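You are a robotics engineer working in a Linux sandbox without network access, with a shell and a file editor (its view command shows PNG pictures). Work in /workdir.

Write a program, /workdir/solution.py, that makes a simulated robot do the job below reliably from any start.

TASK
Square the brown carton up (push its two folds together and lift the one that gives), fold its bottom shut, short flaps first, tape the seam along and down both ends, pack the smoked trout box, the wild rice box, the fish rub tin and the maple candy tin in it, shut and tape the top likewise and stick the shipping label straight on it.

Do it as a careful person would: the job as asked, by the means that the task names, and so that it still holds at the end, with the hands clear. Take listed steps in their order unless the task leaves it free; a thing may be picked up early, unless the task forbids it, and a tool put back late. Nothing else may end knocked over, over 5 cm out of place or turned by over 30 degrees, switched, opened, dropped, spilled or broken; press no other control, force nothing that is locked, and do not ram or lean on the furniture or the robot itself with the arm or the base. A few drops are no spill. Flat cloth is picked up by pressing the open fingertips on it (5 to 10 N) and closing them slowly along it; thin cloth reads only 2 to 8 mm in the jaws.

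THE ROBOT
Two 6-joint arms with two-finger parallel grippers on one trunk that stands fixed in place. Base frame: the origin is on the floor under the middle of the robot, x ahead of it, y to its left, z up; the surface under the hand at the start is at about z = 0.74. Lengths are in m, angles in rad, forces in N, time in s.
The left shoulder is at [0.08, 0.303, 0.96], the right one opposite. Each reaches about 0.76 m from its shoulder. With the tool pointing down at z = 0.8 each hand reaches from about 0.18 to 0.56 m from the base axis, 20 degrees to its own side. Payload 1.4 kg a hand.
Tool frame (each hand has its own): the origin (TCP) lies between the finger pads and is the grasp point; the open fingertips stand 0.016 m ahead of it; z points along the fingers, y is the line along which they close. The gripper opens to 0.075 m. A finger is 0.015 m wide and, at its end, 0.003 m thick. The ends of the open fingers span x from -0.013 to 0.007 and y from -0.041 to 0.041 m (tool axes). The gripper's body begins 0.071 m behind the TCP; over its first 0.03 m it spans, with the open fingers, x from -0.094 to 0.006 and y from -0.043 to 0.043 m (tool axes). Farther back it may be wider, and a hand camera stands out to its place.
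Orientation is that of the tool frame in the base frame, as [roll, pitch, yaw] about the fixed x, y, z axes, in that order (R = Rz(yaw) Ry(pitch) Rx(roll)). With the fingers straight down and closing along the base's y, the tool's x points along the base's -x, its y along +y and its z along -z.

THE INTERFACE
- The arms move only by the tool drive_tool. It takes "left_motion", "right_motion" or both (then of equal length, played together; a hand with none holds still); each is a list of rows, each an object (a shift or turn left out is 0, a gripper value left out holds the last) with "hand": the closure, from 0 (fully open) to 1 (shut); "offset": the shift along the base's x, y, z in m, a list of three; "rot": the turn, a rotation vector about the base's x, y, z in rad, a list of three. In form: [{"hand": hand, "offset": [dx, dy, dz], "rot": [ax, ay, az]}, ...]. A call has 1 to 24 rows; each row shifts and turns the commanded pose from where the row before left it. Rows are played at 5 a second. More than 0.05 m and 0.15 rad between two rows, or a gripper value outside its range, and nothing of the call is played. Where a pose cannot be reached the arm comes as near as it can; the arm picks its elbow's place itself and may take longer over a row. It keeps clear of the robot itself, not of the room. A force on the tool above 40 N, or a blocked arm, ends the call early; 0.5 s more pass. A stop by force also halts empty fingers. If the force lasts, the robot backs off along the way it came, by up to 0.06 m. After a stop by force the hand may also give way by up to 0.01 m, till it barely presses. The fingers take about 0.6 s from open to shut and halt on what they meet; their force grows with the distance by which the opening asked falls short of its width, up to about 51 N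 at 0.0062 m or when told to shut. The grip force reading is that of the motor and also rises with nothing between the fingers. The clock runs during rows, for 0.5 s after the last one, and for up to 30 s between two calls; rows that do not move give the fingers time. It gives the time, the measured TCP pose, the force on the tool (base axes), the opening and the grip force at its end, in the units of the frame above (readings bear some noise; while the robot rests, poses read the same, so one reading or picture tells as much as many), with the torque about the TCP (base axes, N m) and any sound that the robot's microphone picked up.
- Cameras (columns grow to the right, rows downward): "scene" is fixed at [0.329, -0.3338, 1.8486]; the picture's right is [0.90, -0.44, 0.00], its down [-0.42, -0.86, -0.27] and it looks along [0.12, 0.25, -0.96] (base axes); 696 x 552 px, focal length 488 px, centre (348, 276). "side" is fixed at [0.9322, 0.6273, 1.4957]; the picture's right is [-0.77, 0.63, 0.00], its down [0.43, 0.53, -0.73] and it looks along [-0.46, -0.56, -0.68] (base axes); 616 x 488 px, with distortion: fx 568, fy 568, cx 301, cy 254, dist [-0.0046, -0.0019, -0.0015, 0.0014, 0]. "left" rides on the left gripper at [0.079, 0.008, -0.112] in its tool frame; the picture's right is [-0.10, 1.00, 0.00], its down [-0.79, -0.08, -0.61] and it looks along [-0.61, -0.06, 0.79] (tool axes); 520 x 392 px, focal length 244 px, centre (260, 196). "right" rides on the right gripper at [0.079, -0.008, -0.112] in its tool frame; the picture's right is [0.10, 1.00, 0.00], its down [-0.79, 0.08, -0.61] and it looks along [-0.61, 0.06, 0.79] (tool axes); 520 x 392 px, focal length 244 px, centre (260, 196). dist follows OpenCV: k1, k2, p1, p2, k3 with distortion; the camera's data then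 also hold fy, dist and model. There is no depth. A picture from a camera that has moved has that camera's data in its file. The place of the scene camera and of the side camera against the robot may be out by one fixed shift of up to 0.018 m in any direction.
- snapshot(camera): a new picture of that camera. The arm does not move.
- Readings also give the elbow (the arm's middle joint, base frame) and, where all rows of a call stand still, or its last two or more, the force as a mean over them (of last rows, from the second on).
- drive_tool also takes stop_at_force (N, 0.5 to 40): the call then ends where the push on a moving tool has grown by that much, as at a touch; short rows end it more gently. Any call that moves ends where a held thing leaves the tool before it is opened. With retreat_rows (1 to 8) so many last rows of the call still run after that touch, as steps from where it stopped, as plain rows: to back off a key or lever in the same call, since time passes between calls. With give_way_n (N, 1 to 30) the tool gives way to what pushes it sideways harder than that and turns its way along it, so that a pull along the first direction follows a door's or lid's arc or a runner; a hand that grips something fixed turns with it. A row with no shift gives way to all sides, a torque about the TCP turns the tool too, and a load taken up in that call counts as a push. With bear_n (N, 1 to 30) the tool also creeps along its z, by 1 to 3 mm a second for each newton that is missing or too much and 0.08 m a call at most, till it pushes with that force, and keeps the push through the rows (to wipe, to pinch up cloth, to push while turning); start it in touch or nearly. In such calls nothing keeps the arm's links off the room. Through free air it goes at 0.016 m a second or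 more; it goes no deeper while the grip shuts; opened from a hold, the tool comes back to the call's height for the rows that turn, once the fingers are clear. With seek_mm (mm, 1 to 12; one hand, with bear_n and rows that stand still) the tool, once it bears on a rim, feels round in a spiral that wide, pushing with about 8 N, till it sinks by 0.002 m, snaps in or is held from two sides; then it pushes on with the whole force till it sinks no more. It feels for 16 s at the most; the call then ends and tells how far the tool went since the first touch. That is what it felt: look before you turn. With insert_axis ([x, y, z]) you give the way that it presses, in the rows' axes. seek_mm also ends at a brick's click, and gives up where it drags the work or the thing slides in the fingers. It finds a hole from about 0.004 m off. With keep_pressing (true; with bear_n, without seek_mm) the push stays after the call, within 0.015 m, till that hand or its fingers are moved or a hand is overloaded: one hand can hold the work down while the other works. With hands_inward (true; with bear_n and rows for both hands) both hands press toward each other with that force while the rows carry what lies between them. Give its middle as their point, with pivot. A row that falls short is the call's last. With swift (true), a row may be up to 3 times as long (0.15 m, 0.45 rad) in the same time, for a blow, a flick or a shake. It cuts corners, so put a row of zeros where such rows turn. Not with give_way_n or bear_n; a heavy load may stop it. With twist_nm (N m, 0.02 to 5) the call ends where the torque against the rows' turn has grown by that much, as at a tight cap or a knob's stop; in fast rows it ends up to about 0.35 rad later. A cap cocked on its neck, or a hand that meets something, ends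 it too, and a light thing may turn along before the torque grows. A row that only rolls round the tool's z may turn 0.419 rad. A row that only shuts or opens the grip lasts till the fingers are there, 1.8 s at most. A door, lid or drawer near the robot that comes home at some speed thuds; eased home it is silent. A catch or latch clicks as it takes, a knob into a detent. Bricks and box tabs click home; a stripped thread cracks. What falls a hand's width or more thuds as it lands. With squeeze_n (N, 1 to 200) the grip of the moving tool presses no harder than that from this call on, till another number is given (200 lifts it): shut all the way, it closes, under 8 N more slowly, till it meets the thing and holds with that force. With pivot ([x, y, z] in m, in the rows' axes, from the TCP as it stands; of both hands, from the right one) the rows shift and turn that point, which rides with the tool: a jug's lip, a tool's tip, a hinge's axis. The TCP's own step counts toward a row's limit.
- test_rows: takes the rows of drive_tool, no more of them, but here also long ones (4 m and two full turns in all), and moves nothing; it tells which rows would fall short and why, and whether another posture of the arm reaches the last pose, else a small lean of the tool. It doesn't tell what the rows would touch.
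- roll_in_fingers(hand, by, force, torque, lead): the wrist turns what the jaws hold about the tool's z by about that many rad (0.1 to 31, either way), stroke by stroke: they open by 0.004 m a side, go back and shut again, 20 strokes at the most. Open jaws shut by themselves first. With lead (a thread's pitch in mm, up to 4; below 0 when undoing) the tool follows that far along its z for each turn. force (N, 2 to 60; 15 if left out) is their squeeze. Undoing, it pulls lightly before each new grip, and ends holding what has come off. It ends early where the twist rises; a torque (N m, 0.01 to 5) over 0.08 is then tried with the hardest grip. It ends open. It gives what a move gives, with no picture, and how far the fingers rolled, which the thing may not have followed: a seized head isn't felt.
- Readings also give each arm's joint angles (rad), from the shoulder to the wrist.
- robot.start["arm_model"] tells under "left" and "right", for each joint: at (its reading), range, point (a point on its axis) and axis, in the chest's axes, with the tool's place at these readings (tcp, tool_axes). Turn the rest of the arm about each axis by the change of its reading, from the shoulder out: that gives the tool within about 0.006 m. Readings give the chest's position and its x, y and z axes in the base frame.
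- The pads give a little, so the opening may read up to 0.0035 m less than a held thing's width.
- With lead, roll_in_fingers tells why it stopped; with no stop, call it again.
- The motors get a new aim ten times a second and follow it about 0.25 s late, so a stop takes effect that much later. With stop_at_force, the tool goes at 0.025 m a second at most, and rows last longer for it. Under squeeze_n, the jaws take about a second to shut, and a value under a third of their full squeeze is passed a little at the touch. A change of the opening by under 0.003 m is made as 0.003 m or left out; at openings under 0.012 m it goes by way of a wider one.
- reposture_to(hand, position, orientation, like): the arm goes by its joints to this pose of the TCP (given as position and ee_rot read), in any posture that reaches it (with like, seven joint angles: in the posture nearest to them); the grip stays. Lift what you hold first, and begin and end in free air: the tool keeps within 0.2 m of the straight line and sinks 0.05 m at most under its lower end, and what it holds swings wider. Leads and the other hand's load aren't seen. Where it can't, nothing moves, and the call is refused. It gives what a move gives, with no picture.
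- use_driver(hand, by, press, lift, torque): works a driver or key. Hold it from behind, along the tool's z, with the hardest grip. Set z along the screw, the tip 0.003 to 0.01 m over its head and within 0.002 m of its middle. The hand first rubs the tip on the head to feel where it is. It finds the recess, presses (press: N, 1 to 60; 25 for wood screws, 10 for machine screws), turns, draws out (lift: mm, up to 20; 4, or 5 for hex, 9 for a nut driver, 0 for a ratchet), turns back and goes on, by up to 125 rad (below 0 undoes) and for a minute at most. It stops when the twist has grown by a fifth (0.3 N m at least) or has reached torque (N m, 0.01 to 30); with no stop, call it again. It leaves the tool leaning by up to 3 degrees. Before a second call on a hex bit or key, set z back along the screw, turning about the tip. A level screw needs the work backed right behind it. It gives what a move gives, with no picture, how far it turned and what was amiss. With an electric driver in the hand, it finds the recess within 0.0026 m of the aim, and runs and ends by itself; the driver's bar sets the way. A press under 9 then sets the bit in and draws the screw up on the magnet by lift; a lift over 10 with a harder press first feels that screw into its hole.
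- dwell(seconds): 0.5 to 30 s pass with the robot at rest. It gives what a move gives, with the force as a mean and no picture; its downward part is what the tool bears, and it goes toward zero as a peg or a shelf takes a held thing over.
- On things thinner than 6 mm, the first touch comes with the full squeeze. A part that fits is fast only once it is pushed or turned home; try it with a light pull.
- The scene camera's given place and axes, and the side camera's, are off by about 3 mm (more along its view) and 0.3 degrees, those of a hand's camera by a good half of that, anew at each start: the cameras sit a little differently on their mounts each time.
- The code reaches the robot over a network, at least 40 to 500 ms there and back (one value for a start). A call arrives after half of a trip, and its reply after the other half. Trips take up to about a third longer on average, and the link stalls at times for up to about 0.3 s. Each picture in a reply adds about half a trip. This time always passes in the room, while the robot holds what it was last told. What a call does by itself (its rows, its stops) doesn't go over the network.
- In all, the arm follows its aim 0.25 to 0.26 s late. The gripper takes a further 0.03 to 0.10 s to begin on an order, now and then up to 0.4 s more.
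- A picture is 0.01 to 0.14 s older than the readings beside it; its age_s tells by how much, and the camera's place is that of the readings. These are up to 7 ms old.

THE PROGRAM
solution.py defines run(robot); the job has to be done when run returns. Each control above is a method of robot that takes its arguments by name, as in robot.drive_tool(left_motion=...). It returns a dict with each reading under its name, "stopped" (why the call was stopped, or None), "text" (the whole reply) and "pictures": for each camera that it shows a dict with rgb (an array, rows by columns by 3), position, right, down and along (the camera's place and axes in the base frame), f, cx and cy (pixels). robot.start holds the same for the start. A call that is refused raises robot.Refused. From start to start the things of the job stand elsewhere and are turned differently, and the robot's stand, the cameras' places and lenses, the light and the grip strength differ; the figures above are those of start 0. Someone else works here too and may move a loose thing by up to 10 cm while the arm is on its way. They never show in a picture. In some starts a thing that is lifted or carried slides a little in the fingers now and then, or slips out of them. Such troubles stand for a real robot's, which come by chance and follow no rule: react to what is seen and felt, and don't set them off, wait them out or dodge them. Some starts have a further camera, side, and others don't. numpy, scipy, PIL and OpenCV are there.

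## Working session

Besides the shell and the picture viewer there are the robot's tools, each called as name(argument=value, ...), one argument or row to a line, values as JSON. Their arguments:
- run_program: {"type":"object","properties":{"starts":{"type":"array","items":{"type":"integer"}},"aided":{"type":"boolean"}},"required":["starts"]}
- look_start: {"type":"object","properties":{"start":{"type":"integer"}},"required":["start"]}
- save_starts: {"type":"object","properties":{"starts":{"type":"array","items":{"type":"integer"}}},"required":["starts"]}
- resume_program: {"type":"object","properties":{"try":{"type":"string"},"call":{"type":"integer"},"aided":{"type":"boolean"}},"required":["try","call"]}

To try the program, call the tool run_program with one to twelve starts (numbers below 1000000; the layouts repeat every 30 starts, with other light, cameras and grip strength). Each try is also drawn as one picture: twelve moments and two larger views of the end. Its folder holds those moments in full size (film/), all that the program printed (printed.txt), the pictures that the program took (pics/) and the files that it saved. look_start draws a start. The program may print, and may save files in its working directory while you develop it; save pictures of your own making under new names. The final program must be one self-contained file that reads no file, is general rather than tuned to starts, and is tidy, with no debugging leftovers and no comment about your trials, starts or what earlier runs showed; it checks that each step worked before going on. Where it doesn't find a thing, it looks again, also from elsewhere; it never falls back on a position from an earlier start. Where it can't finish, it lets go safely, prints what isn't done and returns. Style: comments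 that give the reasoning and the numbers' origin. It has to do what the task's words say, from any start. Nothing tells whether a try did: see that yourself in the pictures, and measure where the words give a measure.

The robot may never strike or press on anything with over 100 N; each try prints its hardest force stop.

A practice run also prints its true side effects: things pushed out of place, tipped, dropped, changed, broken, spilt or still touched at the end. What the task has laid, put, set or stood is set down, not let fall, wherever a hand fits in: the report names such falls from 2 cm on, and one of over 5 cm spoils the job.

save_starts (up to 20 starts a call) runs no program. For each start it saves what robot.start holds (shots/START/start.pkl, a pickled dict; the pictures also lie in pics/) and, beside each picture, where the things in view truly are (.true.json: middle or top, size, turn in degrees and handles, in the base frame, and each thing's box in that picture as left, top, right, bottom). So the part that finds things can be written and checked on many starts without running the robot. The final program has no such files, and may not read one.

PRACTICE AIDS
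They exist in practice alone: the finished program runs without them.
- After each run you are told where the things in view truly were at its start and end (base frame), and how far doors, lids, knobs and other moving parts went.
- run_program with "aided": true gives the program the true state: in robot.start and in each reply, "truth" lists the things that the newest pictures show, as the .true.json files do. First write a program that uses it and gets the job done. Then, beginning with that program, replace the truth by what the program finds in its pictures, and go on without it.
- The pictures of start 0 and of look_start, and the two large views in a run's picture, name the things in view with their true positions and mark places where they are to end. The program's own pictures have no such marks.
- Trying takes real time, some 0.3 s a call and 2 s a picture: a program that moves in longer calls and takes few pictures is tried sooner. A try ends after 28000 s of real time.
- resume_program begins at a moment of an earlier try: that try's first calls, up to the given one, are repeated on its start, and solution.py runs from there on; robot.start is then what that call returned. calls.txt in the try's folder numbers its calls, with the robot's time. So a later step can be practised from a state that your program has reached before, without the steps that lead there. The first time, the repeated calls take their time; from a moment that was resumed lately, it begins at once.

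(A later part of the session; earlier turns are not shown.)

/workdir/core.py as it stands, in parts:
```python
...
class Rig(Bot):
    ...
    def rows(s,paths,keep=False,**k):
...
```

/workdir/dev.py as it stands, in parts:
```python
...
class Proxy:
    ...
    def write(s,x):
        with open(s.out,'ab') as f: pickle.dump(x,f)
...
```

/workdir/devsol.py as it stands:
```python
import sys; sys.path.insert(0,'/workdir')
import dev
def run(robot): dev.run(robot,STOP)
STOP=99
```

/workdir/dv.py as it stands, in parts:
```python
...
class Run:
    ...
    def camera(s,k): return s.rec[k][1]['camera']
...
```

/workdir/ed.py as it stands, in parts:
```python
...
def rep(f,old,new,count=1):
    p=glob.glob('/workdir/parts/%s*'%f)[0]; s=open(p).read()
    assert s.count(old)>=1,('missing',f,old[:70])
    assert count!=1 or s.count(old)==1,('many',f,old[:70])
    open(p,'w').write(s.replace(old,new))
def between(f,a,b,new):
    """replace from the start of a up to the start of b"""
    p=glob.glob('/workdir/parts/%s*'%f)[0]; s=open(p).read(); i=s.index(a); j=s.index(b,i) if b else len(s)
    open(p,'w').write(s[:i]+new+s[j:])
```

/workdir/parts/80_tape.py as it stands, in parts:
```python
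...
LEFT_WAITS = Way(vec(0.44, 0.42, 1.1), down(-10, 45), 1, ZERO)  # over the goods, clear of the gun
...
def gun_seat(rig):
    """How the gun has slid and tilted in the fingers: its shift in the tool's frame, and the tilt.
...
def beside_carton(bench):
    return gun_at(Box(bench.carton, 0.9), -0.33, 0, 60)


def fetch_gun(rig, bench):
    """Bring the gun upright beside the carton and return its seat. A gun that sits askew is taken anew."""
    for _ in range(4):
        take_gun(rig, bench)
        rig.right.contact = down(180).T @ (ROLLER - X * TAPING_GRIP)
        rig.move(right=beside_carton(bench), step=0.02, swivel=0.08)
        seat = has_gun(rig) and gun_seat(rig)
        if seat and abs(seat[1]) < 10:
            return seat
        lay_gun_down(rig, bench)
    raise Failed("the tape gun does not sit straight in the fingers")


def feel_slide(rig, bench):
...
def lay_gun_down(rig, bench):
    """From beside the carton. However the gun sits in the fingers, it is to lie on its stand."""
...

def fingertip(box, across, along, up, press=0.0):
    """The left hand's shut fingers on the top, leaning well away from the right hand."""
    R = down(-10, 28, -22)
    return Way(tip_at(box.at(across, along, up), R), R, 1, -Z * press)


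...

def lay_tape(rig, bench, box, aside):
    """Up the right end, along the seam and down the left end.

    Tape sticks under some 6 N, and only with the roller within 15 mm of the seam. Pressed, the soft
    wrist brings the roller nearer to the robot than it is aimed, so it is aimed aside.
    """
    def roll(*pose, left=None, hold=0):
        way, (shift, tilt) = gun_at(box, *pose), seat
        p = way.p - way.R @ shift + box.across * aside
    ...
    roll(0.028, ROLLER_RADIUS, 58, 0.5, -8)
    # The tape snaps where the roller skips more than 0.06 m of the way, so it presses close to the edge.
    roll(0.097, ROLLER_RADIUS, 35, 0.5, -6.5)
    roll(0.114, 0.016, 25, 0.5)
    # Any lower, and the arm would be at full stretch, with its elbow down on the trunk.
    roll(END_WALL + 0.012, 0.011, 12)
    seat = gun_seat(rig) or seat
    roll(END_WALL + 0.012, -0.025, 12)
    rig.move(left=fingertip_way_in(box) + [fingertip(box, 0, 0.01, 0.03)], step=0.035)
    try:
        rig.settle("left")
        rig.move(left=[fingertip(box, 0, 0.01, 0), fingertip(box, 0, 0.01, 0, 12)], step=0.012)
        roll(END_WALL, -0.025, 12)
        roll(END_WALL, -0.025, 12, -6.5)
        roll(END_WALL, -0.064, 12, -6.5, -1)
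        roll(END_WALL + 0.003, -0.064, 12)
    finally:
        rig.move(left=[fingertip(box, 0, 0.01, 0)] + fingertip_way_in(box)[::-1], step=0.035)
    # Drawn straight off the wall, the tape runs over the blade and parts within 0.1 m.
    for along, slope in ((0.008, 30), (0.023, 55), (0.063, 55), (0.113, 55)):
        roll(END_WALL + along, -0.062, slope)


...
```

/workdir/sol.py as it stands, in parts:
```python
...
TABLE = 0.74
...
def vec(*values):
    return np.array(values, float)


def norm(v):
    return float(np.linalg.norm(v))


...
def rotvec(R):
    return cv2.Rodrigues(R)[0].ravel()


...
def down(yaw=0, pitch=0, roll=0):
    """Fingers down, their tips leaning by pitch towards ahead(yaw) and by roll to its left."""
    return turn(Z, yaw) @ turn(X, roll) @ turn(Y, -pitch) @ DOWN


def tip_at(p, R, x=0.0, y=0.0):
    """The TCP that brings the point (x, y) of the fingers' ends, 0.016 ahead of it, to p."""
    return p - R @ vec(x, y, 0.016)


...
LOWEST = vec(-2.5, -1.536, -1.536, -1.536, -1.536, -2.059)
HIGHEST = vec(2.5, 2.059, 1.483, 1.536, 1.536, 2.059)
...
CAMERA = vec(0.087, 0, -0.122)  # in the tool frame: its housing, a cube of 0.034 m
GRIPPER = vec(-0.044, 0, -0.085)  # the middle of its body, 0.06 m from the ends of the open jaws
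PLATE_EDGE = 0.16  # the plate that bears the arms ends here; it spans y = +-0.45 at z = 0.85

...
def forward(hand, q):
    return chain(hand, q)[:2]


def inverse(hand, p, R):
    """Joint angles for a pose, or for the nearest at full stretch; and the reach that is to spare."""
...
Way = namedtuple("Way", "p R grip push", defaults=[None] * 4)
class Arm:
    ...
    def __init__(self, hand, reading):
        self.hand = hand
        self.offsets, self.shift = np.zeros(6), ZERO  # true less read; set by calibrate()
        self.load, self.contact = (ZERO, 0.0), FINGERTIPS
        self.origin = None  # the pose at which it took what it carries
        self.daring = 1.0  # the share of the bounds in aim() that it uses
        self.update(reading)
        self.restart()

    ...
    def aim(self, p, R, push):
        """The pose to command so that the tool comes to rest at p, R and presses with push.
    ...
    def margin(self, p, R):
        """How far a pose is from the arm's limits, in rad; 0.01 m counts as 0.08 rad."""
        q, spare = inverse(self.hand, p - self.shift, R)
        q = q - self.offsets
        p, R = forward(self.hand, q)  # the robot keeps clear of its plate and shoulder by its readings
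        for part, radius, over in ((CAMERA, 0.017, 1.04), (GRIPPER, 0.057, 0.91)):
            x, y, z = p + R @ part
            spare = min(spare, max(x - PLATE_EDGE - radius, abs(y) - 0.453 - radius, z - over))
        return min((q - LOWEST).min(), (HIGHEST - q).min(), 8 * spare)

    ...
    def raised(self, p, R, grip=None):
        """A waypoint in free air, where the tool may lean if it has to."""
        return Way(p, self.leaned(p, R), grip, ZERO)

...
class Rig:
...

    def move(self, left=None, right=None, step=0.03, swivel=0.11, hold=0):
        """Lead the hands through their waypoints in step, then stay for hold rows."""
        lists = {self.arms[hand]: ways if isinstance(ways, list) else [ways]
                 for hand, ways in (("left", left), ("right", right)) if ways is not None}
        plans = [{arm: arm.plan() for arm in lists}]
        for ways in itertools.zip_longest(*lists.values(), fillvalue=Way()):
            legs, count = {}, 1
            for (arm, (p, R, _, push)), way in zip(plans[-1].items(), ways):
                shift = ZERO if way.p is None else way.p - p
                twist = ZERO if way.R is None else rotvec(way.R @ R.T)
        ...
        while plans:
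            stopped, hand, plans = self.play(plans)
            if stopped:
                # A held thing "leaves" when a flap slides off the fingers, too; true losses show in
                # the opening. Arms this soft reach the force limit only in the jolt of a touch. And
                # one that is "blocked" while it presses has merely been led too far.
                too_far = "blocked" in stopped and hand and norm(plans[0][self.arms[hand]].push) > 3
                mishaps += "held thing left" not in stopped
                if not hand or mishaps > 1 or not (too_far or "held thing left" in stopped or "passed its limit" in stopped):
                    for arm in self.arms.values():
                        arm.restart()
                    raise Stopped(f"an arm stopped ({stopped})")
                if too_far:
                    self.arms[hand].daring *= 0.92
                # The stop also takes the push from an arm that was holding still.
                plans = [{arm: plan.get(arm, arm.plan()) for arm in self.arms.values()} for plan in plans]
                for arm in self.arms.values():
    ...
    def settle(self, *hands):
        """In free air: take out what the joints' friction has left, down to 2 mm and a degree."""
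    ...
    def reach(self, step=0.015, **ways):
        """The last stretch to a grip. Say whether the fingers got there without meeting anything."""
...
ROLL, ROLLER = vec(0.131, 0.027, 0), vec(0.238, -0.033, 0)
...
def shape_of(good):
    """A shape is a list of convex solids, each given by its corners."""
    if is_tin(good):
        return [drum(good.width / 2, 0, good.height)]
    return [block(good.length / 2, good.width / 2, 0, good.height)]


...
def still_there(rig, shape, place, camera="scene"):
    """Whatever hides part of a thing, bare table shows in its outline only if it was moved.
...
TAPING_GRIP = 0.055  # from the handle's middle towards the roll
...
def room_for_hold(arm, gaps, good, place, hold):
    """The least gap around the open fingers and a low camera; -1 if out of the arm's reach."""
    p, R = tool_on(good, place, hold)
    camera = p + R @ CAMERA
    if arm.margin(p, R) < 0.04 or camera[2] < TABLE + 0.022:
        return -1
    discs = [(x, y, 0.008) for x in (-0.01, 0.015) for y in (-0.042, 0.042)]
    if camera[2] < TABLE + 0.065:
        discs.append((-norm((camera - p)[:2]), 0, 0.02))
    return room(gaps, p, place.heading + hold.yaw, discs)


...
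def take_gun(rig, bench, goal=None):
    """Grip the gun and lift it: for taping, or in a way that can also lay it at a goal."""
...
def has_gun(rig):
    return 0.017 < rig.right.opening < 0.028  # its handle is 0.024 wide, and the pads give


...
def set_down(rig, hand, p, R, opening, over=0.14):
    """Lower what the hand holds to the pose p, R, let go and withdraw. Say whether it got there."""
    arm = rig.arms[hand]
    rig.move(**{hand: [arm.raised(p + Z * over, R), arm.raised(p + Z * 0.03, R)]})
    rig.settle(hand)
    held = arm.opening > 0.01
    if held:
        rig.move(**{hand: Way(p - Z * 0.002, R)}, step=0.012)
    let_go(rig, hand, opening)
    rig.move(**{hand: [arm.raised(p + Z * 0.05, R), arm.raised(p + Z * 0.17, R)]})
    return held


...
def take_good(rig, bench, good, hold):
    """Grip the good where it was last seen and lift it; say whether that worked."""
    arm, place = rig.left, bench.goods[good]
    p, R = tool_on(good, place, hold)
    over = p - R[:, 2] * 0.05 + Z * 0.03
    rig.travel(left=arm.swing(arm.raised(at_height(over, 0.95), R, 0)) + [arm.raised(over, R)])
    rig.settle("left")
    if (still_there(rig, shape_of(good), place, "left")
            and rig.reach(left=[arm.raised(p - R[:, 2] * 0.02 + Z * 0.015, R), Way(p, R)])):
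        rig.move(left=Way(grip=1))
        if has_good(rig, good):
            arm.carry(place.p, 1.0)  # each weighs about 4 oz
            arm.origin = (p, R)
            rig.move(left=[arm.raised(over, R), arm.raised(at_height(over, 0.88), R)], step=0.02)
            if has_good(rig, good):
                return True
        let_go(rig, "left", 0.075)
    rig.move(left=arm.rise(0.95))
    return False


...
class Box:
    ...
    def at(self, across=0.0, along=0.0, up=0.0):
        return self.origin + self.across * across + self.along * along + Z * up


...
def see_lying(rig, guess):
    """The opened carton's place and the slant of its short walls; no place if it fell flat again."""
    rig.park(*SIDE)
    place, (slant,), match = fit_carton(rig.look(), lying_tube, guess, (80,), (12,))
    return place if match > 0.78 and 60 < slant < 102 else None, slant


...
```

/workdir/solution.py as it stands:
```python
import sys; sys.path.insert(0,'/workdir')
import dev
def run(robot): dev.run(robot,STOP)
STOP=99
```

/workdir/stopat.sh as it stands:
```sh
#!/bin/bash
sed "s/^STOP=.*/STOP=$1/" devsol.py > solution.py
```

View /workdir/v/m.png

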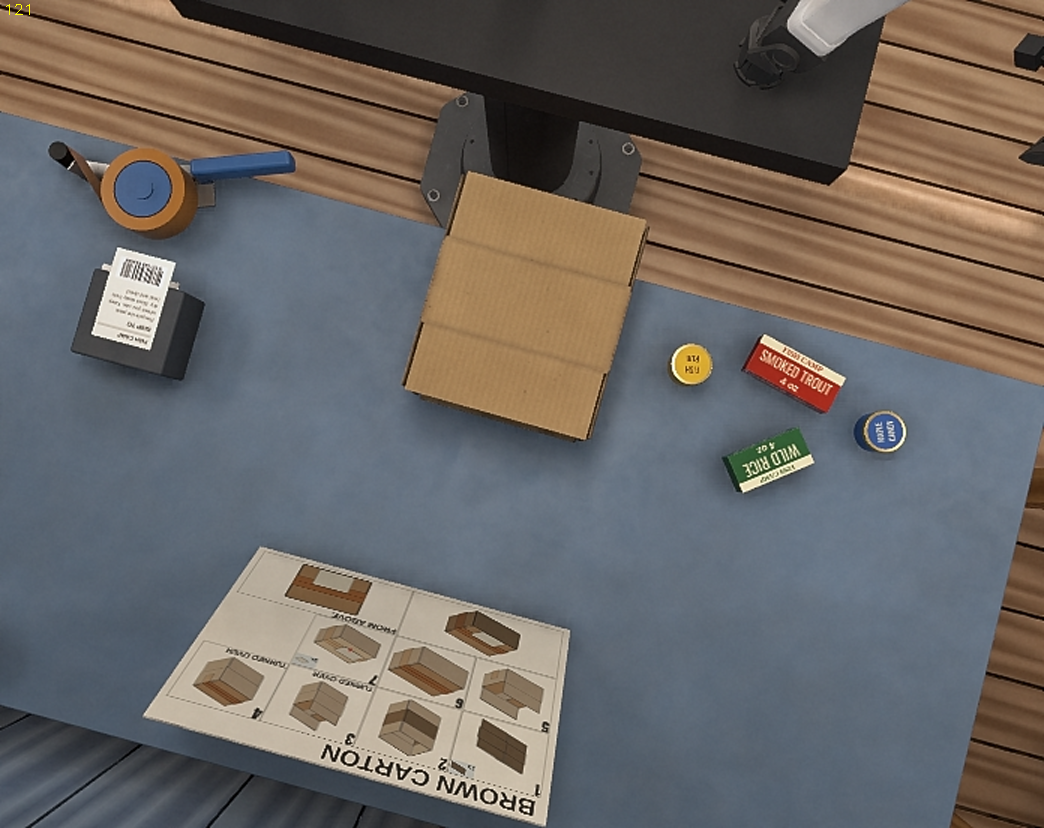

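```bash
cd /workdir && cat ed.py && cat > e_d.py <<'EOF'
from ed import *
rep('10','''GRIPPER = vec(-0.044, 0, -0.085)  # the middle of its body, 0.06 m from the ends of the open jaws
''','''GRIPPER = [vec(x, y, -0.071) for x in (-0.094, 0.006) for y in (-0.043, 0.043)]  # its body's corners
''')
rep('20','''        for part, radius, over in ((CAMERA, 0.017, 1.04), (GRIPPER, 0.057, 0.91)):
            x, y, z = p + R @ part
            spare = min(spare, max(x - PLATE_EDGE - radius, abs(y) - 0.453 - radius, z - over))
''','''        for part, over in ((CAMERA, 1.04), *((corner, 0.885) for corner in GRIPPER)):
            x, y, z = p + R @ part
            spare = min(spare, max(x - PLATE_EDGE - 0.015, abs(y) - 0.47, z - over))
''')
rep('20','''        self.daring = 1.0  # the share of the bounds in aim() that it uses
''','''        self.daring = 1.0  # the share of the bounds in aim() that it uses
        self.barred = []  # the poses of grips that it did not get to
''')
rep('20','step=0.03, swivel=0.11, hold=0):\n        """Lead the hands through their waypoints in step, then stay for hold rows."""',
 'step=0.03, swivel=0.11, hold=0, jolts=1):\n        """Lead the hands through their waypoints in step, then stay for hold rows. So many stops are borne."""')
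rep('20','mishaps > 1 or','mishaps > jolts or')
rep('50','''    if arm.margin(p, R) < 0.04 or camera[2] < TABLE + 0.022:
        return -1
''','''    barred = any(norm(p - q) < 0.02 and norm(rotvec(R @ Q.T)) < 0.3 for q, Q in arm.barred)
    if barred or arm.margin(p, R) < 0.04 or camera[2] < TABLE + 0.022:
        return -1
''')
rep('60','''    if (still_there(rig, shape_of(good), place, "left")
            and rig.reach(left=[arm.raised(p - R[:, 2] * 0.02 + Z * 0.015, R), Way(p, R)])):
        rig.move(left=Way(grip=1))
''','''    if not still_there(rig, shape_of(good), place, "left"):
        pass
    elif not rig.reach(left=[arm.raised(p - R[:, 2] * 0.02 + Z * 0.015, R), Way(p, R)]):
        arm.barred.append((p, R))
    else:
        rig.move(left=Way(grip=1))
''')
rep('60','''    rig.move(**{hand: [arm.raised(p + Z * over, R), arm.raised(p + Z * 0.03, R)]})
    rig.settle(hand)
    held = arm.opening > 0.01
    if held:
        rig.move(**{hand: Way(p - Z * 0.002, R)}, step=0.012)
''','''    # A thing that has tilted in the fingers lands early, and rights itself in jolts.
    rig.move(**{hand: [arm.raised(p + Z * over, R), arm.raised(p + Z * 0.03, R)]}, jolts=4)
    rig.settle(hand)
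    held = arm.opening > 0.01
    if held:
        rig.move(**{hand: Way(p - Z * 0.002, R)}, step=0.012, jolts=4)
''')
rep('70','match > 0.78 and','match > 0.5 and')
rep('70','''    """The opened carton's place and the slant of its short walls; no place if it fell flat again."""''',
'''    """The opened carton's place and the slant of its short walls; no place if it fell flat again.

    A third of it may be seen against the floor, where card cannot be told from the boards.
    """''')
rep('80','''        take_gun(rig, bench)
        rig.right.contact = down(180).T @ (ROLLER - X * TAPING_GRIP)
        rig.move(right=beside_carton(bench), step=0.02, swivel=0.08)
        seat = has_gun(rig) and gun_seat(rig)
        if seat and abs(seat[1]) < 10:
            return seat
        lay_gun_down(rig, bench)
''','''        take_gun(rig, bench)
        if not straight_seat():  # it is not carried any higher like that
            set_down(rig, "right", *rig.right.origin, 0.055)
            continue
        rig.right.contact = down(180).T @ (ROLLER - X * TAPING_GRIP)
        rig.move(right=beside_carton(bench), step=0.02, swivel=0.08)
        if seat := straight_seat():
            return seat
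        lay_gun_down(rig, bench)
''')
rep('80','''A gun that sits askew is taken anew."""
''','''A gun that sits askew is taken anew."""
    def straight_seat():
        seat = has_gun(rig) and gun_seat(rig)
        return seat if seat and abs(seat[1]) < 10 else None

''')
between('80','def fingertip(box, across','def lay_tape','''def fingertip(box, up, press=0.0):
    """The left hand's shut fingers on the top, where its arm keeps farthest from the right one and the gun."""
    R = down(-10, 28, -22)
    return Way(tip_at(box.at(-0.012, 0.04, up), R), R, 1, -Z * press)


def fingertip_way_in(box):
    return [LEFT_WAITS, Way(box.at(0, 0.22, 0.21), down(-10, 45, -10)), Way(box.at(0, 0.06, 0.15), down(-10, 42, -18))]


''')
rep('80','[fingertip(box, 0, 0.01, 0.03)]','[fingertip(box, 0.03)]')
rep('80','[fingertip(box, 0, 0.01, 0), fingertip(box, 0, 0.01, 0, 12)]','[fingertip(box, 0), fingertip(box, 0, 12)]')
rep('80','[fingertip(box, 0, 0.01, 0)] +','[fingertip(box, 0)] +')
EOF
./py e_d.py && ./mk && grep -n "def fingertip" -A10 parts/80_tape.py | head -30; cat t29.py; (./py t29.py 0 > v/t29_0.txt &  ./py t29.py 1 > v/t29_1.txt; wait); cat v/t29_?.txt | cut -c1-160
```

```text
# edit helper: rep('file prefix', old, new)
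import glob
def rep(f,old,new,count=1):
    p=glob.glob('/workdir/parts/%s*'%f)[0]; s=open(p).read()
    assert s.count(old)>=1,('missing',f,old[:70])
    assert count!=1 or s.count(old)==1,('many',f,old[:70])
    open(p,'w').write(s.replace(old,new))
def between(f,a,b,new):
    """replace from the start of a up to the start of b"""
    p=glob.glob('/workdir/parts/%s*'%f)[0]; s=open(p).read(); i=s.index(a); j=s.index(b,i) if b else len(s)
    open(p,'w').write(s[:i]+new+s[j:])
87:def fingertip(box, up, press=0.0):
88-    """The left hand's shut fingers on the top, where its arm keeps farthest from the right one and the gun."""
89-    R = down(-10, 28, -22)
90-    return Way(tip_at(box.at(-0.012, 0.04, up), R), R, 1, -Z * press)
91-
92-
93:def fingertip_way_in(box):
94-    return [LEFT_WAITS, Way(box.at(0, 0.22, 0.21), down(-10, 45, -10)), Way(box.at(0, 0.06, 0.15), down(-10, 42, -18))]
95-
96-
97-def lay_tape(rig, bench, box, aside):
98-    """Up the right end, along the seam and down the left end.
99-
100-    Tape sticks under some 6 N, and only with the roller within 15 mm of the seam. Pressed, the soft
101-    wrist brings the roller nearer to the robot than it is aimed, so it is aimed aside.
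102-    """
103-    def roll(*pose, left=None, hold=0):
import sys,glob,pickle,sol,time
from sol import *
new=Arm.margin
def old(self,p,R):
    q, spare = inverse(self.hand, p - self.shift, R)
    x, y, z = p + R @ CAMERA
    clear = max(x - PLATE_EDGE - 0.015, abs(y) - 0.47, z - 1.04)
    return min((q - self.offsets - LOWEST).min(), (HIGHEST - q + self.offsets).min(), 8 * spare, 8 * clear)
for f in sorted(glob.glob('v/bench_*'))[int(sys.argv[1])::2]:
    arms,bench=pickle.load(open(f,'rb')); o=[]
    for m in (old,new):
        Arm.margin=m; t=time.time()
        try: s=bench.gun_stand(arms['right']); x='%d,%d h%d'%(s.p[0]*1e3+.5,s.p[1]*1e3-.5,s.heading)
        except Failed as e: x='NONE'
        x+=' '+''.join('P' if best_hold(arms['left'],bench,g,p,True) else 'h' if best_hold(arms['left'],bench,g,p,False) else '!' for g,p in bench.goods.items())
        o.append(x)
    print(f[8:-4],'L%d'%(int(f[12:-4])%30),o[0],'' if o[0]==o[1] else '-> '+o[1],'%.1fs'%(time.time()-t))Traceback (most recent call last):
  File "/workdir/t29.py", line 15, in <module>
    x+=' '+''.join('P' if best_hold(arms['left'],bench,g,p,True) else 'h' if best_hold(arms['left'],bench,g,p,False) else '!' for g,p in bench.goods.items())
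           ~~~~~~~^^^^^^^^^^^^^^^^^^^^^^^^^^^^^^^^^^^^^^^^^^^^^^^^^^^^^^^^^^^^^^^^^^^^^^^^^^^^^^^^^^^^^^^^^^^^^^^^^^^^^^^^^^^^^^^^^^^^^^^^^^^^^^^^^^^^^^^^^^^
  File "/workdir/t29.py", line 15, in <genexpr>
    x+=' '+''.join('P' if best_hold(arms['left'],bench,g,p,True) else 'h' if best_hold(arms['left'],bench,g,p,False) else '!' for g,p in bench.goods.items())
                          ~~~~~~~~~^^^^^^^^^^^^^^^^^^^^^^^^^^^^^
  File "/workdir/sol.py", line 1194, in best_hold
    for spare in [room_for_hold(arm, gaps, good, place, hold)] if spare > (0.002 if packing else -0.006)]
                  ~~~~~~~~~~~~~^^^^^^^^^^^^^^^^^^^^^^^^^^^^^^
  File "/workdir/sol.py", line 1182, in room_for_hold
    barred = any(norm(p - q) < 0.02 and norm(rotvec(R @ Q.T)) < 0.3 for q, Q in arm.barred)
                                                                                ^^^^^^^^^^
AttributeError: 'Arm' object has no attribute 'barred'
Traceback (most recent call last):
  File "/workdir/t29.py", line 15, in <module>
    x+=' '+''.join('P' if best_hold(arms['left'],bench,g,p,True) else 'h' if best_hold(arms['left'],bench,g,p,False) else '!' for g,p in bench.goods.items())
           ~~~~~~~^^^^^^^^^^^^^^^^^^^^^^^^^^^^^^^^^^^^^^^^^^^^^^^^^^^^^^^^^^^^^^^^^^^^^^^^^^^^^^^^^^^^^^^^^^^^^^^^^^^^^^^^^^^^^^^^^^^^^^^^^^^^^^^^^^^^^^^^^^^
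  File "/workdir/t29.py", line 15, in <genexpr>
    x+=' '+''.join('P' if best_hold(arms['left'],bench,g,p,True) else 'h' if best_hold(arms['left'],bench,g,p,False) else '!' for g,p in bench.goods.items())
                          ~~~~~~~~~^^^^^^^^^^^^^^^^^^^^^^^^^^^^^
  File "/workdir/sol.py", line 1194, in best_hold
    for spare in [room_for_hold(arm, gaps, good, place, hold)] if spare > (0.002 if packing else -0.006)]
                  ~~~~~~~~~~~~~^^^^^^^^^^^^^^^^^^^^^^^^^^^^^^
  File "/workdir/sol.py", line 1182, in room_for_hold
    barred = any(norm(p - q) < 0.02 and norm(rotvec(R @ Q.T)) < 0.3 for q, Q in arm.barred)
                                                                                ^^^^^^^^^^
AttributeError: 'Arm' object has no attribute 'barred'
```

```bash
cd /workdir && echo "Arm.barred=[]" >> dev.py && python3 - <<'EOF'
s=open('/workdir/t29.py').read()
a=s.index('def old'); b=s.index('for f in sorted')
s=s[:a]+'''Arm.barred=[]
def old(self,p,R):
    q, spare = inverse(self.hand, p - self.shift, R)
    q = q - self.offsets
    p, R = forward(self.hand, q)
    for part, radius, over in ((CAMERA, 0.017, 1.04), (vec(-0.044, 0, -0.085), 0.057, 0.91)):
        x, y, z = p + R @ part
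        spare = min(spare, max(x - PLATE_EDGE - radius, abs(y) - 0.453 - radius, z - over))
    return min((q - LOWEST).min(), (HIGHEST - q).min(), 8 * spare)
'''+s[b:]
open('/workdir/t29.py','w').write(s)
EOF
(./py t29.py 0 > v/t29_0.txt &  ./py t29.py 1 > v/t29_1.txt; wait); cat v/t29_?.txt | cut -c1-160
```

```text
096_13 L13 460,-330 h-75 PPPP  0.2s
099_15 L15 260,-270 h-85 hPPP  0.4s
099_20 L20 480,-380 h-75 PPPP  0.3s
099_23 L23 490,-330 h-70 PPPh  0.4s
099_26 L26 300,-330 h-80 PPPP  0.2s
099_28 L28 290,-310 h-75 PPhP  0.3s
101_1 L1 260,-280 h-65 PPPP  0.1s
101_12 L12 260,-270 h-85 hhPP -> 260,-270 h-85 PhPP 0.2s
101_29 L29 320,-310 h-70 PPPh  0.3s
106_32 L2 260,-270 h-85 PPPh  0.2s
106_35 L5 520,-340 h-85 hPPP  0.3s
106_37 L7 260,-270 h-85 PhPP  0.4s
106_39 L9 250,-250 h-65 PhPP  0.6s
106_46 L16 230,-380 h-90 PPPP -> 250,-410 h-95 PPPP 0.1s
106_49 L19 260,-270 h-95 PPPP  0.1s
096_21 L21 250,-180 h-65 PhhP  0.7s
099_18 L18 260,-270 h-85 hPPP  0.3s
099_22 L22 230,-340 h-90 PPPP  0.2s
099_25 L25 240,-280 h-75 hhPh  0.6s
099_27 L27 270,-280 h-65 PhhP  0.5s
101_0 L0 490,-330 h-70 PPPP  0.2s
101_10 L10 540,-340 h-75 PPhh  0.6s
101_14 L14 330,-330 h-75 PPhh  0.3s
101_4 L4 260,-270 h-60 PhhP  0.3s
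106_33 L3 260,-270 h-85 PPhP  0.2s
106_36 L6 500,-330 h-70 PPPP  0.2s
106_38 L8 460,-370 h-80 PhPP  0.4s
106_41 L11 270,-330 h-75 PPhh  1.1s
106_47 L17 270,-280 h-65 PPhh  0.2s
106_54 L24 490,-340 h-75 PPhP  0.2s
```

```bash
cd /workdir && cp sol.py old/sol111.py && ./stopat.sh 99
```

```text
(no output)
```

run_program(
  starts=[61,72,76,89,74,68,79,81,69,73,65,66],
  aided=true,
)

```text
start 61: the program ran to its end; ended at 1294 s after 632 calls; force stops 0; side effects: post label is still touched; picture: runs/111_start61/film.png
truly, at the start (base frame, m): smoked trout box middle [0.35, 0.322, 0.754], turned -91.0 degrees; brown carton inside top [0.462, 0.02, 0.823], turned -125.0 degrees; wild rice box middle [0.446, 0.196, 0.758], turned 177.0 degrees; fish rub tin middle [0.564, 0.247, 0.759], turned -124.0 degrees; maple candy tin middle [0.447, 0.302, 0.759], turned -160.0 degrees; shipping label middle [0.434, -0.541, 0.815], turned -64.0 degrees; brown carton back bottom flap middle [0.333, -0.084, 0.751], turned to 0.0 degrees (shut 90.0, open 0.0); brown carton right bottom flap middle [0.318, -0.111, 0.745], turned to -0.0 degrees (shut 90.0, open 0.0); brown carton left bottom flap middle [0.445, 0.069, 0.748], turned to 0.0 degrees (shut 90.0, open 0.0); brown carton back wall middle [0.407, -0.137, 0.751], turned to 178.0 degrees (shut 90.0, open 0.0); brown carton right wall middle [0.39, -0.161, 0.745], turned to 2.0 degrees (shut 90.0, open 0.0); brown carton front bottom flap middle [0.424, 0.047, 0.742], turned to 0.0 degrees (shut 90.0, open 0.0); brown carton right top flap middle [0.462, -0.211, 0.745], turned to -0.0 degrees (shut 90.0, open 0.0); brown carton left wall middle [0.516, 0.019, 0.748], turned to 2.0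 degrees (shut 90.0, open 0.0); brown carton back top flap middle [0.482, -0.189, 0.751], turned to 0.0 degrees (shut 90.0, open 0.0); brown carton front top flap middle [0.574, -0.058, 0.742], turned to 0.0 degrees (shut 90.0, open 0.0)
truly, at the end (base frame, m): brown carton middle [0.534, -0.105, 0.792], turned -85.0 degrees; shipping label middle [0.424, -0.116, 0.858], turned 4.0 degrees; brown carton right top flap middle [0.46, -0.18, 0.836], turned to 93.9 degrees (shut 90.0, open 0.0); brown carton back top flap middle [0.411, -0.109, 0.843], turned to 90.3 degrees (shut 90.0, open 0.0); brown carton front top flap middle [0.494, -0.108, 0.843], turned to 90.2 degrees (shut 90.0, open 0.0); brown carton right wall middle [0.461, -0.22, 0.792], turned to 91.8 degrees (shut 90.0, open 0.0); brown carton back wall middle [0.371, -0.113, 0.792], turned to 88.2 degrees (shut 90.0, open 0.0); brown carton right bottom flap middle [0.46, -0.179, 0.747], turned to 91.6 degrees (shut 90.0, open 0.0); brown carton left top flap middle [0.446, -0.038, 0.839], turned to 90.0 degrees (shut 90.0, open 0.0); brown carton left wall middle [0.444, 0.003, 0.792], turned to 91.8 degrees (shut 90.0, open 0.0); blue tape gun middle [0.323, -0.373, 0.769], turned -70.0 degrees; label feeder middle [0.458, -0.529, 0.777], turned -64.0 degrees; leaflet middle [0.784, -0.019, 0.873], turned -97.0 degrees
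truly, parts that move: brown carton back bottom flap turns from 90 (shut) to 0 (open) degrees: 0 at the start, -20 to 90.6 on the way, 90 at the end; brown carton right bottom flap turns from 90 (shut) to 0 (open) degrees: -0 at the start, -0 to 156.5 on the way, 91.6 at the end; brown carton left bottom flap turns from 90 (shut) to 0 (open) degrees: 0 at the start, -6.5 to 127.6 on the way, 89.7 at the end; brown carton back wall turns from 90 (shut) to 0 (open) degrees: 178 at the start, 45 to 178 on the way, 88.2 at the end; brown carton right wall turns from 90 (shut) to 0 (open) degrees: 2 at the start, 2 to 135 on the way, 91.8 at the end; brown carton front bottom flap turns from 90 (shut) to 0 (open) degrees: 0 at the start, -1.5 to 90.3 on the way, 90 at the end; brown carton right top flap turns from 90 (shut) to 0 (open) degrees: -0 at the start, -0 to 154.4 on the way, 93.9 at the end; brown carton left wall turns from 90 (shut) to 0 (open) degrees: 2 at the start, 2 to 135 on the way, 91.8 at the end
630 %s (call %d, %.0f s)'%(k,name,px.n,px.time)); step(rig,bench)
                                                             ~~~~^^^^^^^^^^^
  File "/workdir/sol.py", line 2278, in stick_label
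    rig.m

start 72: the program ran to its end; ended at 1240 s after 583 calls; force stops 0; side effects: post label is still touched; picture: runs/111_start72/film.png
truly, at the start (base frame, m): brown carton middle [0.43, 0.05, 0.742], turned -90.0 degrees; smoked trout box middle [0.292, 0.349, 0.754], turned 48.0 degrees; brown carton inside top [0.385, 0.05, 0.823], turned -90.0 degrees; wild rice box middle [0.604, 0.256, 0.758], turned -47.0 degrees; fish rub tin middle [0.402, 0.338, 0.759], turned 66.0 degrees; maple candy tin middle [0.419, 0.21, 0.759], turned -169.0 degrees; shipping label middle [0.435, -0.48, 0.815], turned -90.0 degrees; brown carton back bottom flap middle [0.339, -0.11, 0.751], turned to 0.0 degrees (shut 90.0, open 0.0); brown carton front bottom flap middle [0.339, 0.05, 0.742], turned to 0.0 degrees (shut 90.0, open 0.0); brown carton left bottom flap middle [0.343, 0.08, 0.748], turned to 0.0 degrees (shut 90.0, open 0.0); brown carton back wall middle [0.43, -0.11, 0.751], turned to 178.0 degrees (shut 90.0, open 0.0); brown carton left wall middle [0.43, 0.08, 0.748], turned to 2.0 degrees (shut 90.0, open 0.0); brown carton back top flap middle [0.521, -0.11, 0.751], turned to 0.0 degrees (shut 90.0, open 0.0); brown carton right top flap middle [0.517, -0.14, 0.745], turned to -0.0 degrees (shut 90.0, open 0.0); brown carton left top flap middle [0.517, 0.08, 0.748], turned to 0.0 degrees (shut 90.0, open 0.0); brown carton front top flap middle [0.521, 0.05, 0.742], turned to 0.0 degrees (shut 90.0, open 0.0)
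truly, at the end (base frame, m): brown carton middle [0.53, -0.109, 0.792], turned -88.0 degrees; shipping label middle [0.406, -0.113, 0.856], turned 2.0 degrees; brown carton right top flap middle [0.452, -0.18, 0.836], turned to 94.7 degrees (shut 90.0, open 0.0); brown carton back top flap middle [0.407, -0.107, 0.843], turned to 90.3 degrees (shut 90.0, open 0.0); brown carton front top flap middle [0.49, -0.11, 0.843], turned to 90.3 degrees (shut 90.0, open 0.0); brown carton right wall middle [0.452, -0.221, 0.792], turned to 91.8 degrees (shut 90.0, open 0.0); brown carton back wall middle [0.367, -0.109, 0.792], turned to 88.2 degrees (shut 90.0, open 0.0); brown carton left top flap middle [0.445, -0.038, 0.839], turned to 90.0 degrees (shut 90.0, open 0.0); brown carton left wall middle [0.445, 0.003, 0.792], turned to 91.8 degrees (shut 90.0, open 0.0); blue tape gun middle [0.288, -0.366, 0.769], turned -84.0 degrees; label feeder middle [0.461, -0.48, 0.777], turned -90.0 degrees; leaflet middle [0.799, -0.05, 0.873], turned -90.0 degrees
truly, parts that move: brown carton back bottom flap turns from 90 (shut) to 0 (open) degrees: 0 at the start, -18.9 to 90.4 on the way, 90 at the end; brown carton front bottom flap turns from 90 (shut) to 0 (open) degrees: 0 at the start, 0 to 90.3 on the way, 90 at the end; brown carton left bottom flap turns from 90 (shut) to 0 (open) degrees: 0 at the start, -5.7 to 128.2 on the way, 89.7 at the end; brown carton back wall turns from 90 (shut) to 0 (open) degrees: 178 at the start, 45 to 178 on the way, 88.2 at the end; brown carton left wall turns from 90 (shut) to 0 (open) degrees: 2 at the start, 2 to 135 on the way, 91.8 at the end; brown carton back top flap turns from 90 (shut) to 0 (open) degrees: 0 at the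 start, -3.2 to 90.3 on the way, 90.3 at the end; brown carton right top flap turns from 90 (shut) to 0 (open) degrees: -0 at the start, -0.4 to 155.6 on the way, 94.7 at the end; brown carton left top flap turns from 90 (shut) to 0 (open) degrees: 0 at the start, -5.6 to 126.4 on the way, 90 at the end
581 %s (call %d, %.0f s)'%(k,name,px.n,px.time)); step(rig,bench)
                                                             ~~~~^^^^^^^^^^^
  File "/workdir/sol.py", line 2278, in stick_label
    rig.m

start 76: the program ran to its end; ended at 1204 s after 632 calls; force stops 1, the hardest at 40 N; side effects: post label is still touched; picture: runs/111_start76/film.png
truly, at the start (base frame, m): brown carton middle [0.38, 0.1, 0.742], turned -90.0 degrees; smoked trout box middle [0.27, 0.33, 0.754], turned -87.0 degrees; brown carton inside top [0.335, 0.1, 0.823], turned -90.0 degrees; wild rice box middle [0.368, 0.288, 0.758], turned 86.0 degrees; fish rub tin middle [0.447, 0.401, 0.759], turned 83.0 degrees; maple candy tin middle [0.357, 0.432, 0.759], turned 81.0 degrees; shipping label middle [0.385, -0.43, 0.815], turned -90.0 degrees; brown carton back bottom flap middle [0.289, -0.06, 0.751], turned to 0.0 degrees (shut 90.0, open 0.0); brown carton back wall middle [0.38, -0.06, 0.751], turned to 178.0 degrees (shut 90.0, open 0.0); brown carton front bottom flap middle [0.289, 0.1, 0.742], turned to 0.0 degrees (shut 90.0, open 0.0); brown carton left bottom flap middle [0.293, 0.13, 0.748], turned to 0.0 degrees (shut 90.0, open 0.0); brown carton left wall middle [0.38, 0.13, 0.748], turned to 2.0 degrees (shut 90.0, open 0.0); brown carton back top flap middle [0.471, -0.06, 0.751], turned to 0.0 degrees (shut 90.0, open 0.0);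 brown carton right top flap middle [0.467, -0.09, 0.745], turned to -0.0 degrees (shut 90.0, open 0.0); brown carton front top flap middle [0.471, 0.1, 0.742], turned to 0.0 degrees (shut 90.0, open 0.0); brown carton left top flap middle [0.467, 0.13, 0.748], turned to 0.0 degrees (shut 90.0, open 0.0)
truly, at the end (base frame, m): brown carton middle [0.533, -0.107, 0.792], turned -85.0 degrees; shipping label middle [0.414, -0.11, 0.857], turned 3.0 degrees; brown carton right top flap middle [0.458, -0.182, 0.836], turned to 94.8 degrees (shut 90.0, open 0.0); brown carton back top flap middle [0.41, -0.111, 0.843], turned to 90.2 degrees (shut 90.0, open 0.0); brown carton front top flap middle [0.492, -0.11, 0.843], turned to 90.3 degrees (shut 90.0, open 0.0); brown carton back wall middle [0.37, -0.115, 0.792], turned to 88.1 degrees (shut 90.0, open 0.0); brown carton right wall middle [0.46, -0.222, 0.792], turned to 91.9 degrees (shut 90.0, open 0.0); brown carton right bottom flap middle [0.458, -0.181, 0.745], turned to 89.7 degrees (shut 90.0, open 0.0); brown carton left top flap middle [0.444, -0.04, 0.839], turned to 90.0 degrees (shut 90.0, open 0.0); brown carton left wall middle [0.442, 0.001, 0.792], turned to 91.9 degrees (shut 90.0, open 0.0); label feeder middle [0.411, -0.43, 0.777], turned -90.0 degrees; leaflet middle [0.749, 0.0, 0.873], turned -90.0 degrees; blue tape gun middle [0.259, -0.484, 0.769], turned -95.0 degrees
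truly, parts that move: brown carton back bottom flap turns from 90 (shut) to 0 (open) degrees: 0 at the start, -18.5 to 90.4 on the way, 90 at the end; brown carton back wall turns from 90 (shut) to 0 (open) degrees: 178 at the start, 45 to 178 on the way, 88.1 at the end; brown carton front bottom flap turns from 90 (shut) to 0 (open) degrees: 0 at the start, -1 to 90.3 on the way, 90 at the end; brown carton left bottom flap turns from 90 (shut) to 0 (open) degrees: 0 at the start, -5.3 to 128.6 on the way, 89.7 at the end; brown carton left wall turns from 90 (shut) to 0 (open) degrees: 2 at the start, 2 to 135 on the way, 91.9 at the end; brown carton back top flap turns from 90 (shut) to 0 (open) degrees: 0 at the start, -1.2 to 90.3 on the way, 90.2 at the end; brown carton right top flap turns from 90 (shut) to 0 (open) degrees: -0 at the start, -0.3 to 155.9 on the way, 94.8 at the end; brown carton front top flap turns from 90 (shut) to 0 (open) degrees: 0 at the start, -1.5 to 90.4 on the way, 90.3 at the end
630 %s (call %d, %.0f s)'%(k,name,px.n,px.time)); step(rig,bench)
                                                             ~~~~^^^^^^^^^^^
  File "/workdir/sol.py", line 2278, in stick_label
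    rig.m

start 89: the program ran to its end; ended at 293 s after 156 calls; force stops 0; side effects: none; picture: runs/111_start89/film.png
truly, at the start (base frame, m): brown carton middle [0.53, 0.15, 0.742], turned -90.0 degrees; smoked trout box middle [0.404, 0.457, 0.754], turned 76.0 degrees; brown carton inside top [0.485, 0.15, 0.823], turned -90.0 degrees; wild rice box middle [0.522, 0.451, 0.758], turned -52.0 degrees; fish rub tin middle [0.429, 0.322, 0.759], turned -78.0 degrees; maple candy tin middle [0.651, 0.448, 0.759], turned -158.0 degrees; shipping label middle [0.535, -0.38, 0.815], turned -90.0 degrees; brown carton back bottom flap middle [0.439, -0.01, 0.751], turned to 0.0 degrees (shut 90.0, open 0.0); brown carton right bottom flap middle [0.443, -0.04, 0.745], turned to -0.0 degrees (shut 90.0, open 0.0); brown carton front bottom flap middle [0.439, 0.15, 0.742], turned to 0.0 degrees (shut 90.0, open 0.0); brown carton back wall middle [0.53, -0.01, 0.751], turned to 178.0 degrees (shut 90.0, open 0.0); brown carton left bottom flap middle [0.443, 0.18, 0.748], turned to 0.0 degrees (shut 90.0, open 0.0); brown carton left wall middle [0.53, 0.18, 0.748], turned to 2.0 degrees (shut 90.0, open 0.0); blue tape gun middle [0.529, -0.22, 0.769], turned 0.0 degrees; brown carton back top flap middle [0.621, -0.01, 0.751], turned to 0.0 degrees (shut 90.0, open 0.0); brown carton front top flap middle [0.621, 0.15, 0.742], turned to 0.0 degrees (shut 90.0, open 0.0)
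truly, at the end (base frame, m): brown carton middle [0.324, 0.04, 0.867], turned -90.0 degrees; smoked trout box middle [0.404, 0.457, 0.754], turned 76.0 degrees; brown carton inside top [0.405, 0.039, 0.914], turned -90.0 degrees; wild rice box middle [0.522, 0.451, 0.758], turned -52.0 degrees; fish rub tin middle [0.429, 0.322, 0.759], turned -78.0 degrees; maple candy tin middle [0.453, 0.582, 0.759], turned -158.0 degrees; shipping label middle [0.535, -0.38, 0.815], turned -90.0 degrees; blue tape gun middle [0.37, -0.387, 0.769], turned -70.0 degrees
truly, parts that move: brown carton back bottom flap turns from 90 (shut) to 0 (open) degrees: 0 at the start, -19.2 to 1 on the way, -4.2 at the end; brown carton right bottom flap turns from 90 (shut) to 0 (open) degrees: -0 at the start, -0 to -0 on the way, -0 at the end; brown carton front bottom flap turns from 90 (shut) to 0 (open) degrees: 0 at the start, 0 to 0.1 on the way, 0.1 at the end; brown carton back wall turns from 90 (shut) to 0 (open) degrees: 178 at the start, 45 to 178 on the way, 96.2 at the end; brown carton left bottom flap turns from 90 (shut) to 0 (open) degrees: 0 at the start, 0 to 0 on the way, 0 at the end; brown carton left wall turns from 90 (shut) to 0 (open) degrees: 2 at the start, 2 to 135 on the way, 83.8 at the end; brown carton back top flap turns from 90 (shut) to 0 (open) degrees: 0 at the start, 0 to 1 on the way, 0.7 at the end; brown carton front top flap turns from 90 (shut) to 0 (open) degrees: 0 at the start, 0 to 0 on the way, 0 at the end
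154 FAILED the carton does not stand open @shut_bottom:2079 fold_shut:1852 carry_by_flaps:1672 see_open:1649

start 74: the program ran to its end; ended at 1168 s after 621 calls; force stops 0; side effects: post label is still touched; picture: runs/111_start74/film.png
truly, at the start (base frame, m): brown carton middle [0.477, 0.002, 0.742], turned -85.0 degrees; smoked trout box middle [0.508, 0.178, 0.754], turned -6.0 degrees; brown carton inside top [0.433, -0.002, 0.823], turned -85.0 degrees; wild rice box middle [0.527, 0.309, 0.758], turned -112.0 degrees; fish rub tin middle [0.711, 0.177, 0.759], turned -95.0 degrees; maple candy tin middle [0.694, 0.022, 0.759], turned 142.0 degrees; shipping label middle [0.649, -0.559, 0.815], turned -86.0 degrees; brown carton front bottom flap middle [0.386, -0.006, 0.742], turned to 0.0 degrees (shut 90.0, open 0.0); brown carton back bottom flap middle [0.401, -0.165, 0.751], turned to 0.0 degrees (shut 90.0, open 0.0); brown carton left bottom flap middle [0.387, 0.024, 0.748], turned to 0.0 degrees (shut 90.0, open 0.0); brown carton right bottom flap middle [0.408, -0.195, 0.745], turned to -0.0 degrees (shut 90.0, open 0.0); brown carton back wall middle [0.492, -0.157, 0.751], turned to 178.0 degrees (shut 90.0, open 0.0); brown carton left wall middle [0.474, 0.032, 0.748], turned to 2.0 degrees (shut 90.0, open 0.0); brown carton right wall middle [0.495, -0.187, 0.745], turned to 2.0 degrees (shut 90.0, open 0.0); brown carton left top flap middle [0.561, 0.041, 0.748], turned to 0.0 degrees (shut 90.0, open 0.0); brown carton front top flap middle [0.568, 0.011, 0.742], turned to 0.0 degrees (shut 90.0, open 0.0)
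truly, at the end (base frame, m): brown carton middle [0.529, -0.106, 0.792], turned -86.0 degrees; shipping label middle [0.411, -0.117, 0.858], turned 3.0 degrees; brown carton right top flap middle [0.452, -0.18, 0.835], turned to 95.2 degrees (shut 90.0, open 0.0); brown carton back top flap middle [0.406, -0.109, 0.843], turned to 90.3 degrees (shut 90.0, open 0.0); brown carton front top flap middle [0.488, -0.109, 0.843], turned to 90.3 degrees (shut 90.0, open 0.0); brown carton right wall middle [0.454, -0.221, 0.792], turned to 91.7 degrees (shut 90.0, open 0.0); brown carton back wall middle [0.365, -0.112, 0.792], turned to 88.3 degrees (shut 90.0, open 0.0); brown carton right bottom flap middle [0.452, -0.18, 0.747], turned to 91.7 degrees (shut 90.0, open 0.0); brown carton left top flap middle [0.441, -0.038, 0.839], turned to 90.0 degrees (shut 90.0, open 0.0); brown carton left wall middle [0.44, 0.003, 0.792], turned to 91.7 degrees (shut 90.0, open 0.0); blue tape gun middle [0.376, -0.42, 0.769], turned -75.0 degrees
truly, parts that move: brown carton front bottom flap turns from 90 (shut) to 0 (open) degrees: 0 at the start, -1.3 to 90.3 on the way, 90 at the end; brown carton back bottom flap turns from 90 (shut) to 0 (open) degrees: 0 at the start, -19.2 to 90.6 on the way, 90 at the end; brown carton left bottom flap turns from 90 (shut) to 0 (open) degrees: 0 at the start, -6 to 129.7 on the way, 89.7 at the end; brown carton right bottom flap turns from 90 (shut) to 0 (open) degrees: -0 at the start, -0.5 to 156.6 on the way, 91.7 at the end; brown carton back wall turns from 90 (shut) to 0 (open) degrees: 178 at the start, 45 to 178 on the way, 88.3 at the end; brown carton left wall turns from 90 (shut) to 0 (open) degrees: 2 at the start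, 2 to 135 on the way, 91.7 at the end; brown carton right wall turns from 90 (shut) to 0 (open) degrees: 2 at the start, 2 to 135 on the way, 91.7 at the end; brown carton left top flap turns from 90 (shut) to 0 (open) degrees: 0 at the start, -5.4 to 124.9 on the way, 90 at the end
619 %s (call %d, %.0f s)'%(k,name,px.n,px.time)); step(rig,bench)
                                                             ~~~~^^^^^^^^^^^
  File "/workdir/sol.py", line 2278, in stick_label
    rig.m

start 68: the program ran to its end; ended at 1239 s after 636 calls; force stops 0; side effects: post label is still touched; picture: runs/111_start68/film.png
truly, at the start (base frame, m): brown carton middle [0.382, -0.035, 0.742], turned -119.0 degrees; smoked trout box middle [0.355, 0.341, 0.754], turned 151.0 degrees; brown carton inside top [0.342, -0.014, 0.824], turned -119.0 degrees; wild rice box middle [0.301, 0.182, 0.758], turned 172.0 degrees; fish rub tin middle [0.456, 0.207, 0.759], turned -176.0 degrees; maple candy tin middle [0.538, 0.138, 0.759], turned 142.0 degrees; shipping label middle [0.325, -0.566, 0.815], turned -110.0 degrees; brown carton back wall middle [0.304, -0.175, 0.751], turned to 178.0 degrees (shut 90.0, open 0.0); brown carton back bottom flap middle [0.224, -0.13, 0.751], turned to 0.0 degrees (shut 90.0, open 0.0); brown carton left wall middle [0.396, -0.009, 0.749], turned to 2.0 degrees (shut 90.0, open 0.0); brown carton front bottom flap middle [0.302, 0.009, 0.742], turned to 0.0 degrees (shut 90.0, open 0.0); brown carton left bottom flap middle [0.32, 0.034, 0.749], turned to 0.0 degrees (shut 90.0, open 0.0); brown carton back top flap middle [0.384, -0.219, 0.751], turned to 0.1 degrees (shut 90.0, open 0.0); brown carton front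 top flap middle [0.461, -0.079, 0.742], turned to 0.0 degrees (shut 90.0, open 0.0); brown carton left top flap middle [0.473, -0.051, 0.749], turned to 0.0 degrees (shut 90.0, open 0.0); blue tape gun middle [0.424, -0.328, 0.769], turned -6.0 degrees
truly, at the end (base frame, m): brown carton middle [0.53, -0.105, 0.792], turned -86.0 degrees; shipping label middle [0.408, -0.112, 0.856], turned 4.0 degrees; brown carton right top flap middle [0.455, -0.179, 0.835], turned to 95.2 degrees (shut 90.0, open 0.0); brown carton back top flap middle [0.407, -0.109, 0.843], turned to 90.3 degrees (shut 90.0, open 0.0); brown carton front top flap middle [0.49, -0.108, 0.843], turned to 90.3 degrees (shut 90.0, open 0.0); brown carton right wall middle [0.457, -0.22, 0.792], turned to 91.8 degrees (shut 90.0, open 0.0); brown carton back wall middle [0.367, -0.112, 0.792], turned to 88.2 degrees (shut 90.0, open 0.0); brown carton right bottom flap middle [0.455, -0.179, 0.746], turned to 91.0 degrees (shut 90.0, open 0.0); brown carton left top flap middle [0.442, -0.037, 0.839], turned to 90.0 degrees (shut 90.0, open 0.0); brown carton left wall middle [0.44, 0.003, 0.792], turned to 91.8 degrees (shut 90.0, open 0.0); blue tape gun middle [0.494, -0.454, 0.769], turned -80.0 degrees; leaflet middle [0.754, 0.023, 0.873], turned -107.0 degrees; label feeder middle [0.35, -0.575, 0.777], turned -110.0 degrees
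truly, parts that move: brown carton back wall turns from 90 (shut) to 0 (open) degrees: 178 at the start, 45 to 178 on the way, 88.2 at the end; brown carton back bottom flap turns from 90 (shut) to 0 (open) degrees: 0 at the start, -19 to 90.7 on the way, 90 at the end; brown carton left wall turns from 90 (shut) to 0 (open) degrees: 2 at the start, 2 to 135 on the way, 91.8 at the end; brown carton front bottom flap turns from 90 (shut) to 0 (open) degrees: 0 at the start, -0.3 to 90.3 on the way, 90 at the end; brown carton left bottom flap turns from 90 (shut) to 0 (open) degrees: 0 at the start, -5.1 to 132.9 on the way, 89.7 at the end; brown carton back top flap turns from 90 (shut) to 0 (open) degrees: 0.1 at the start, -2.9 to 90.3 on the way, 90.3 at the end; brown carton front top flap turns from 90 (shut) to 0 (open) degrees: 0 at the start, -1.9 to 90.4 on the way, 90.3 at the end; brown carton left top flap turns from 90 (shut) to 0 (open) degrees: 0 at the start, -4.7 to 124.5 on the way, 90 at the end
634 %s (call %d, %.0f s)'%(k,name,px.n,px.time)); step(rig,bench)
                                                             ~~~~^^^^^^^^^^^
  File "/workdir/sol.py", line 2278, in stick_label
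    rig.m

start 79: the program ran to its end; ended at 1036 s after 544 calls; force stops 0; side effects: post label is still touched; picture: runs/111_start79/film.png
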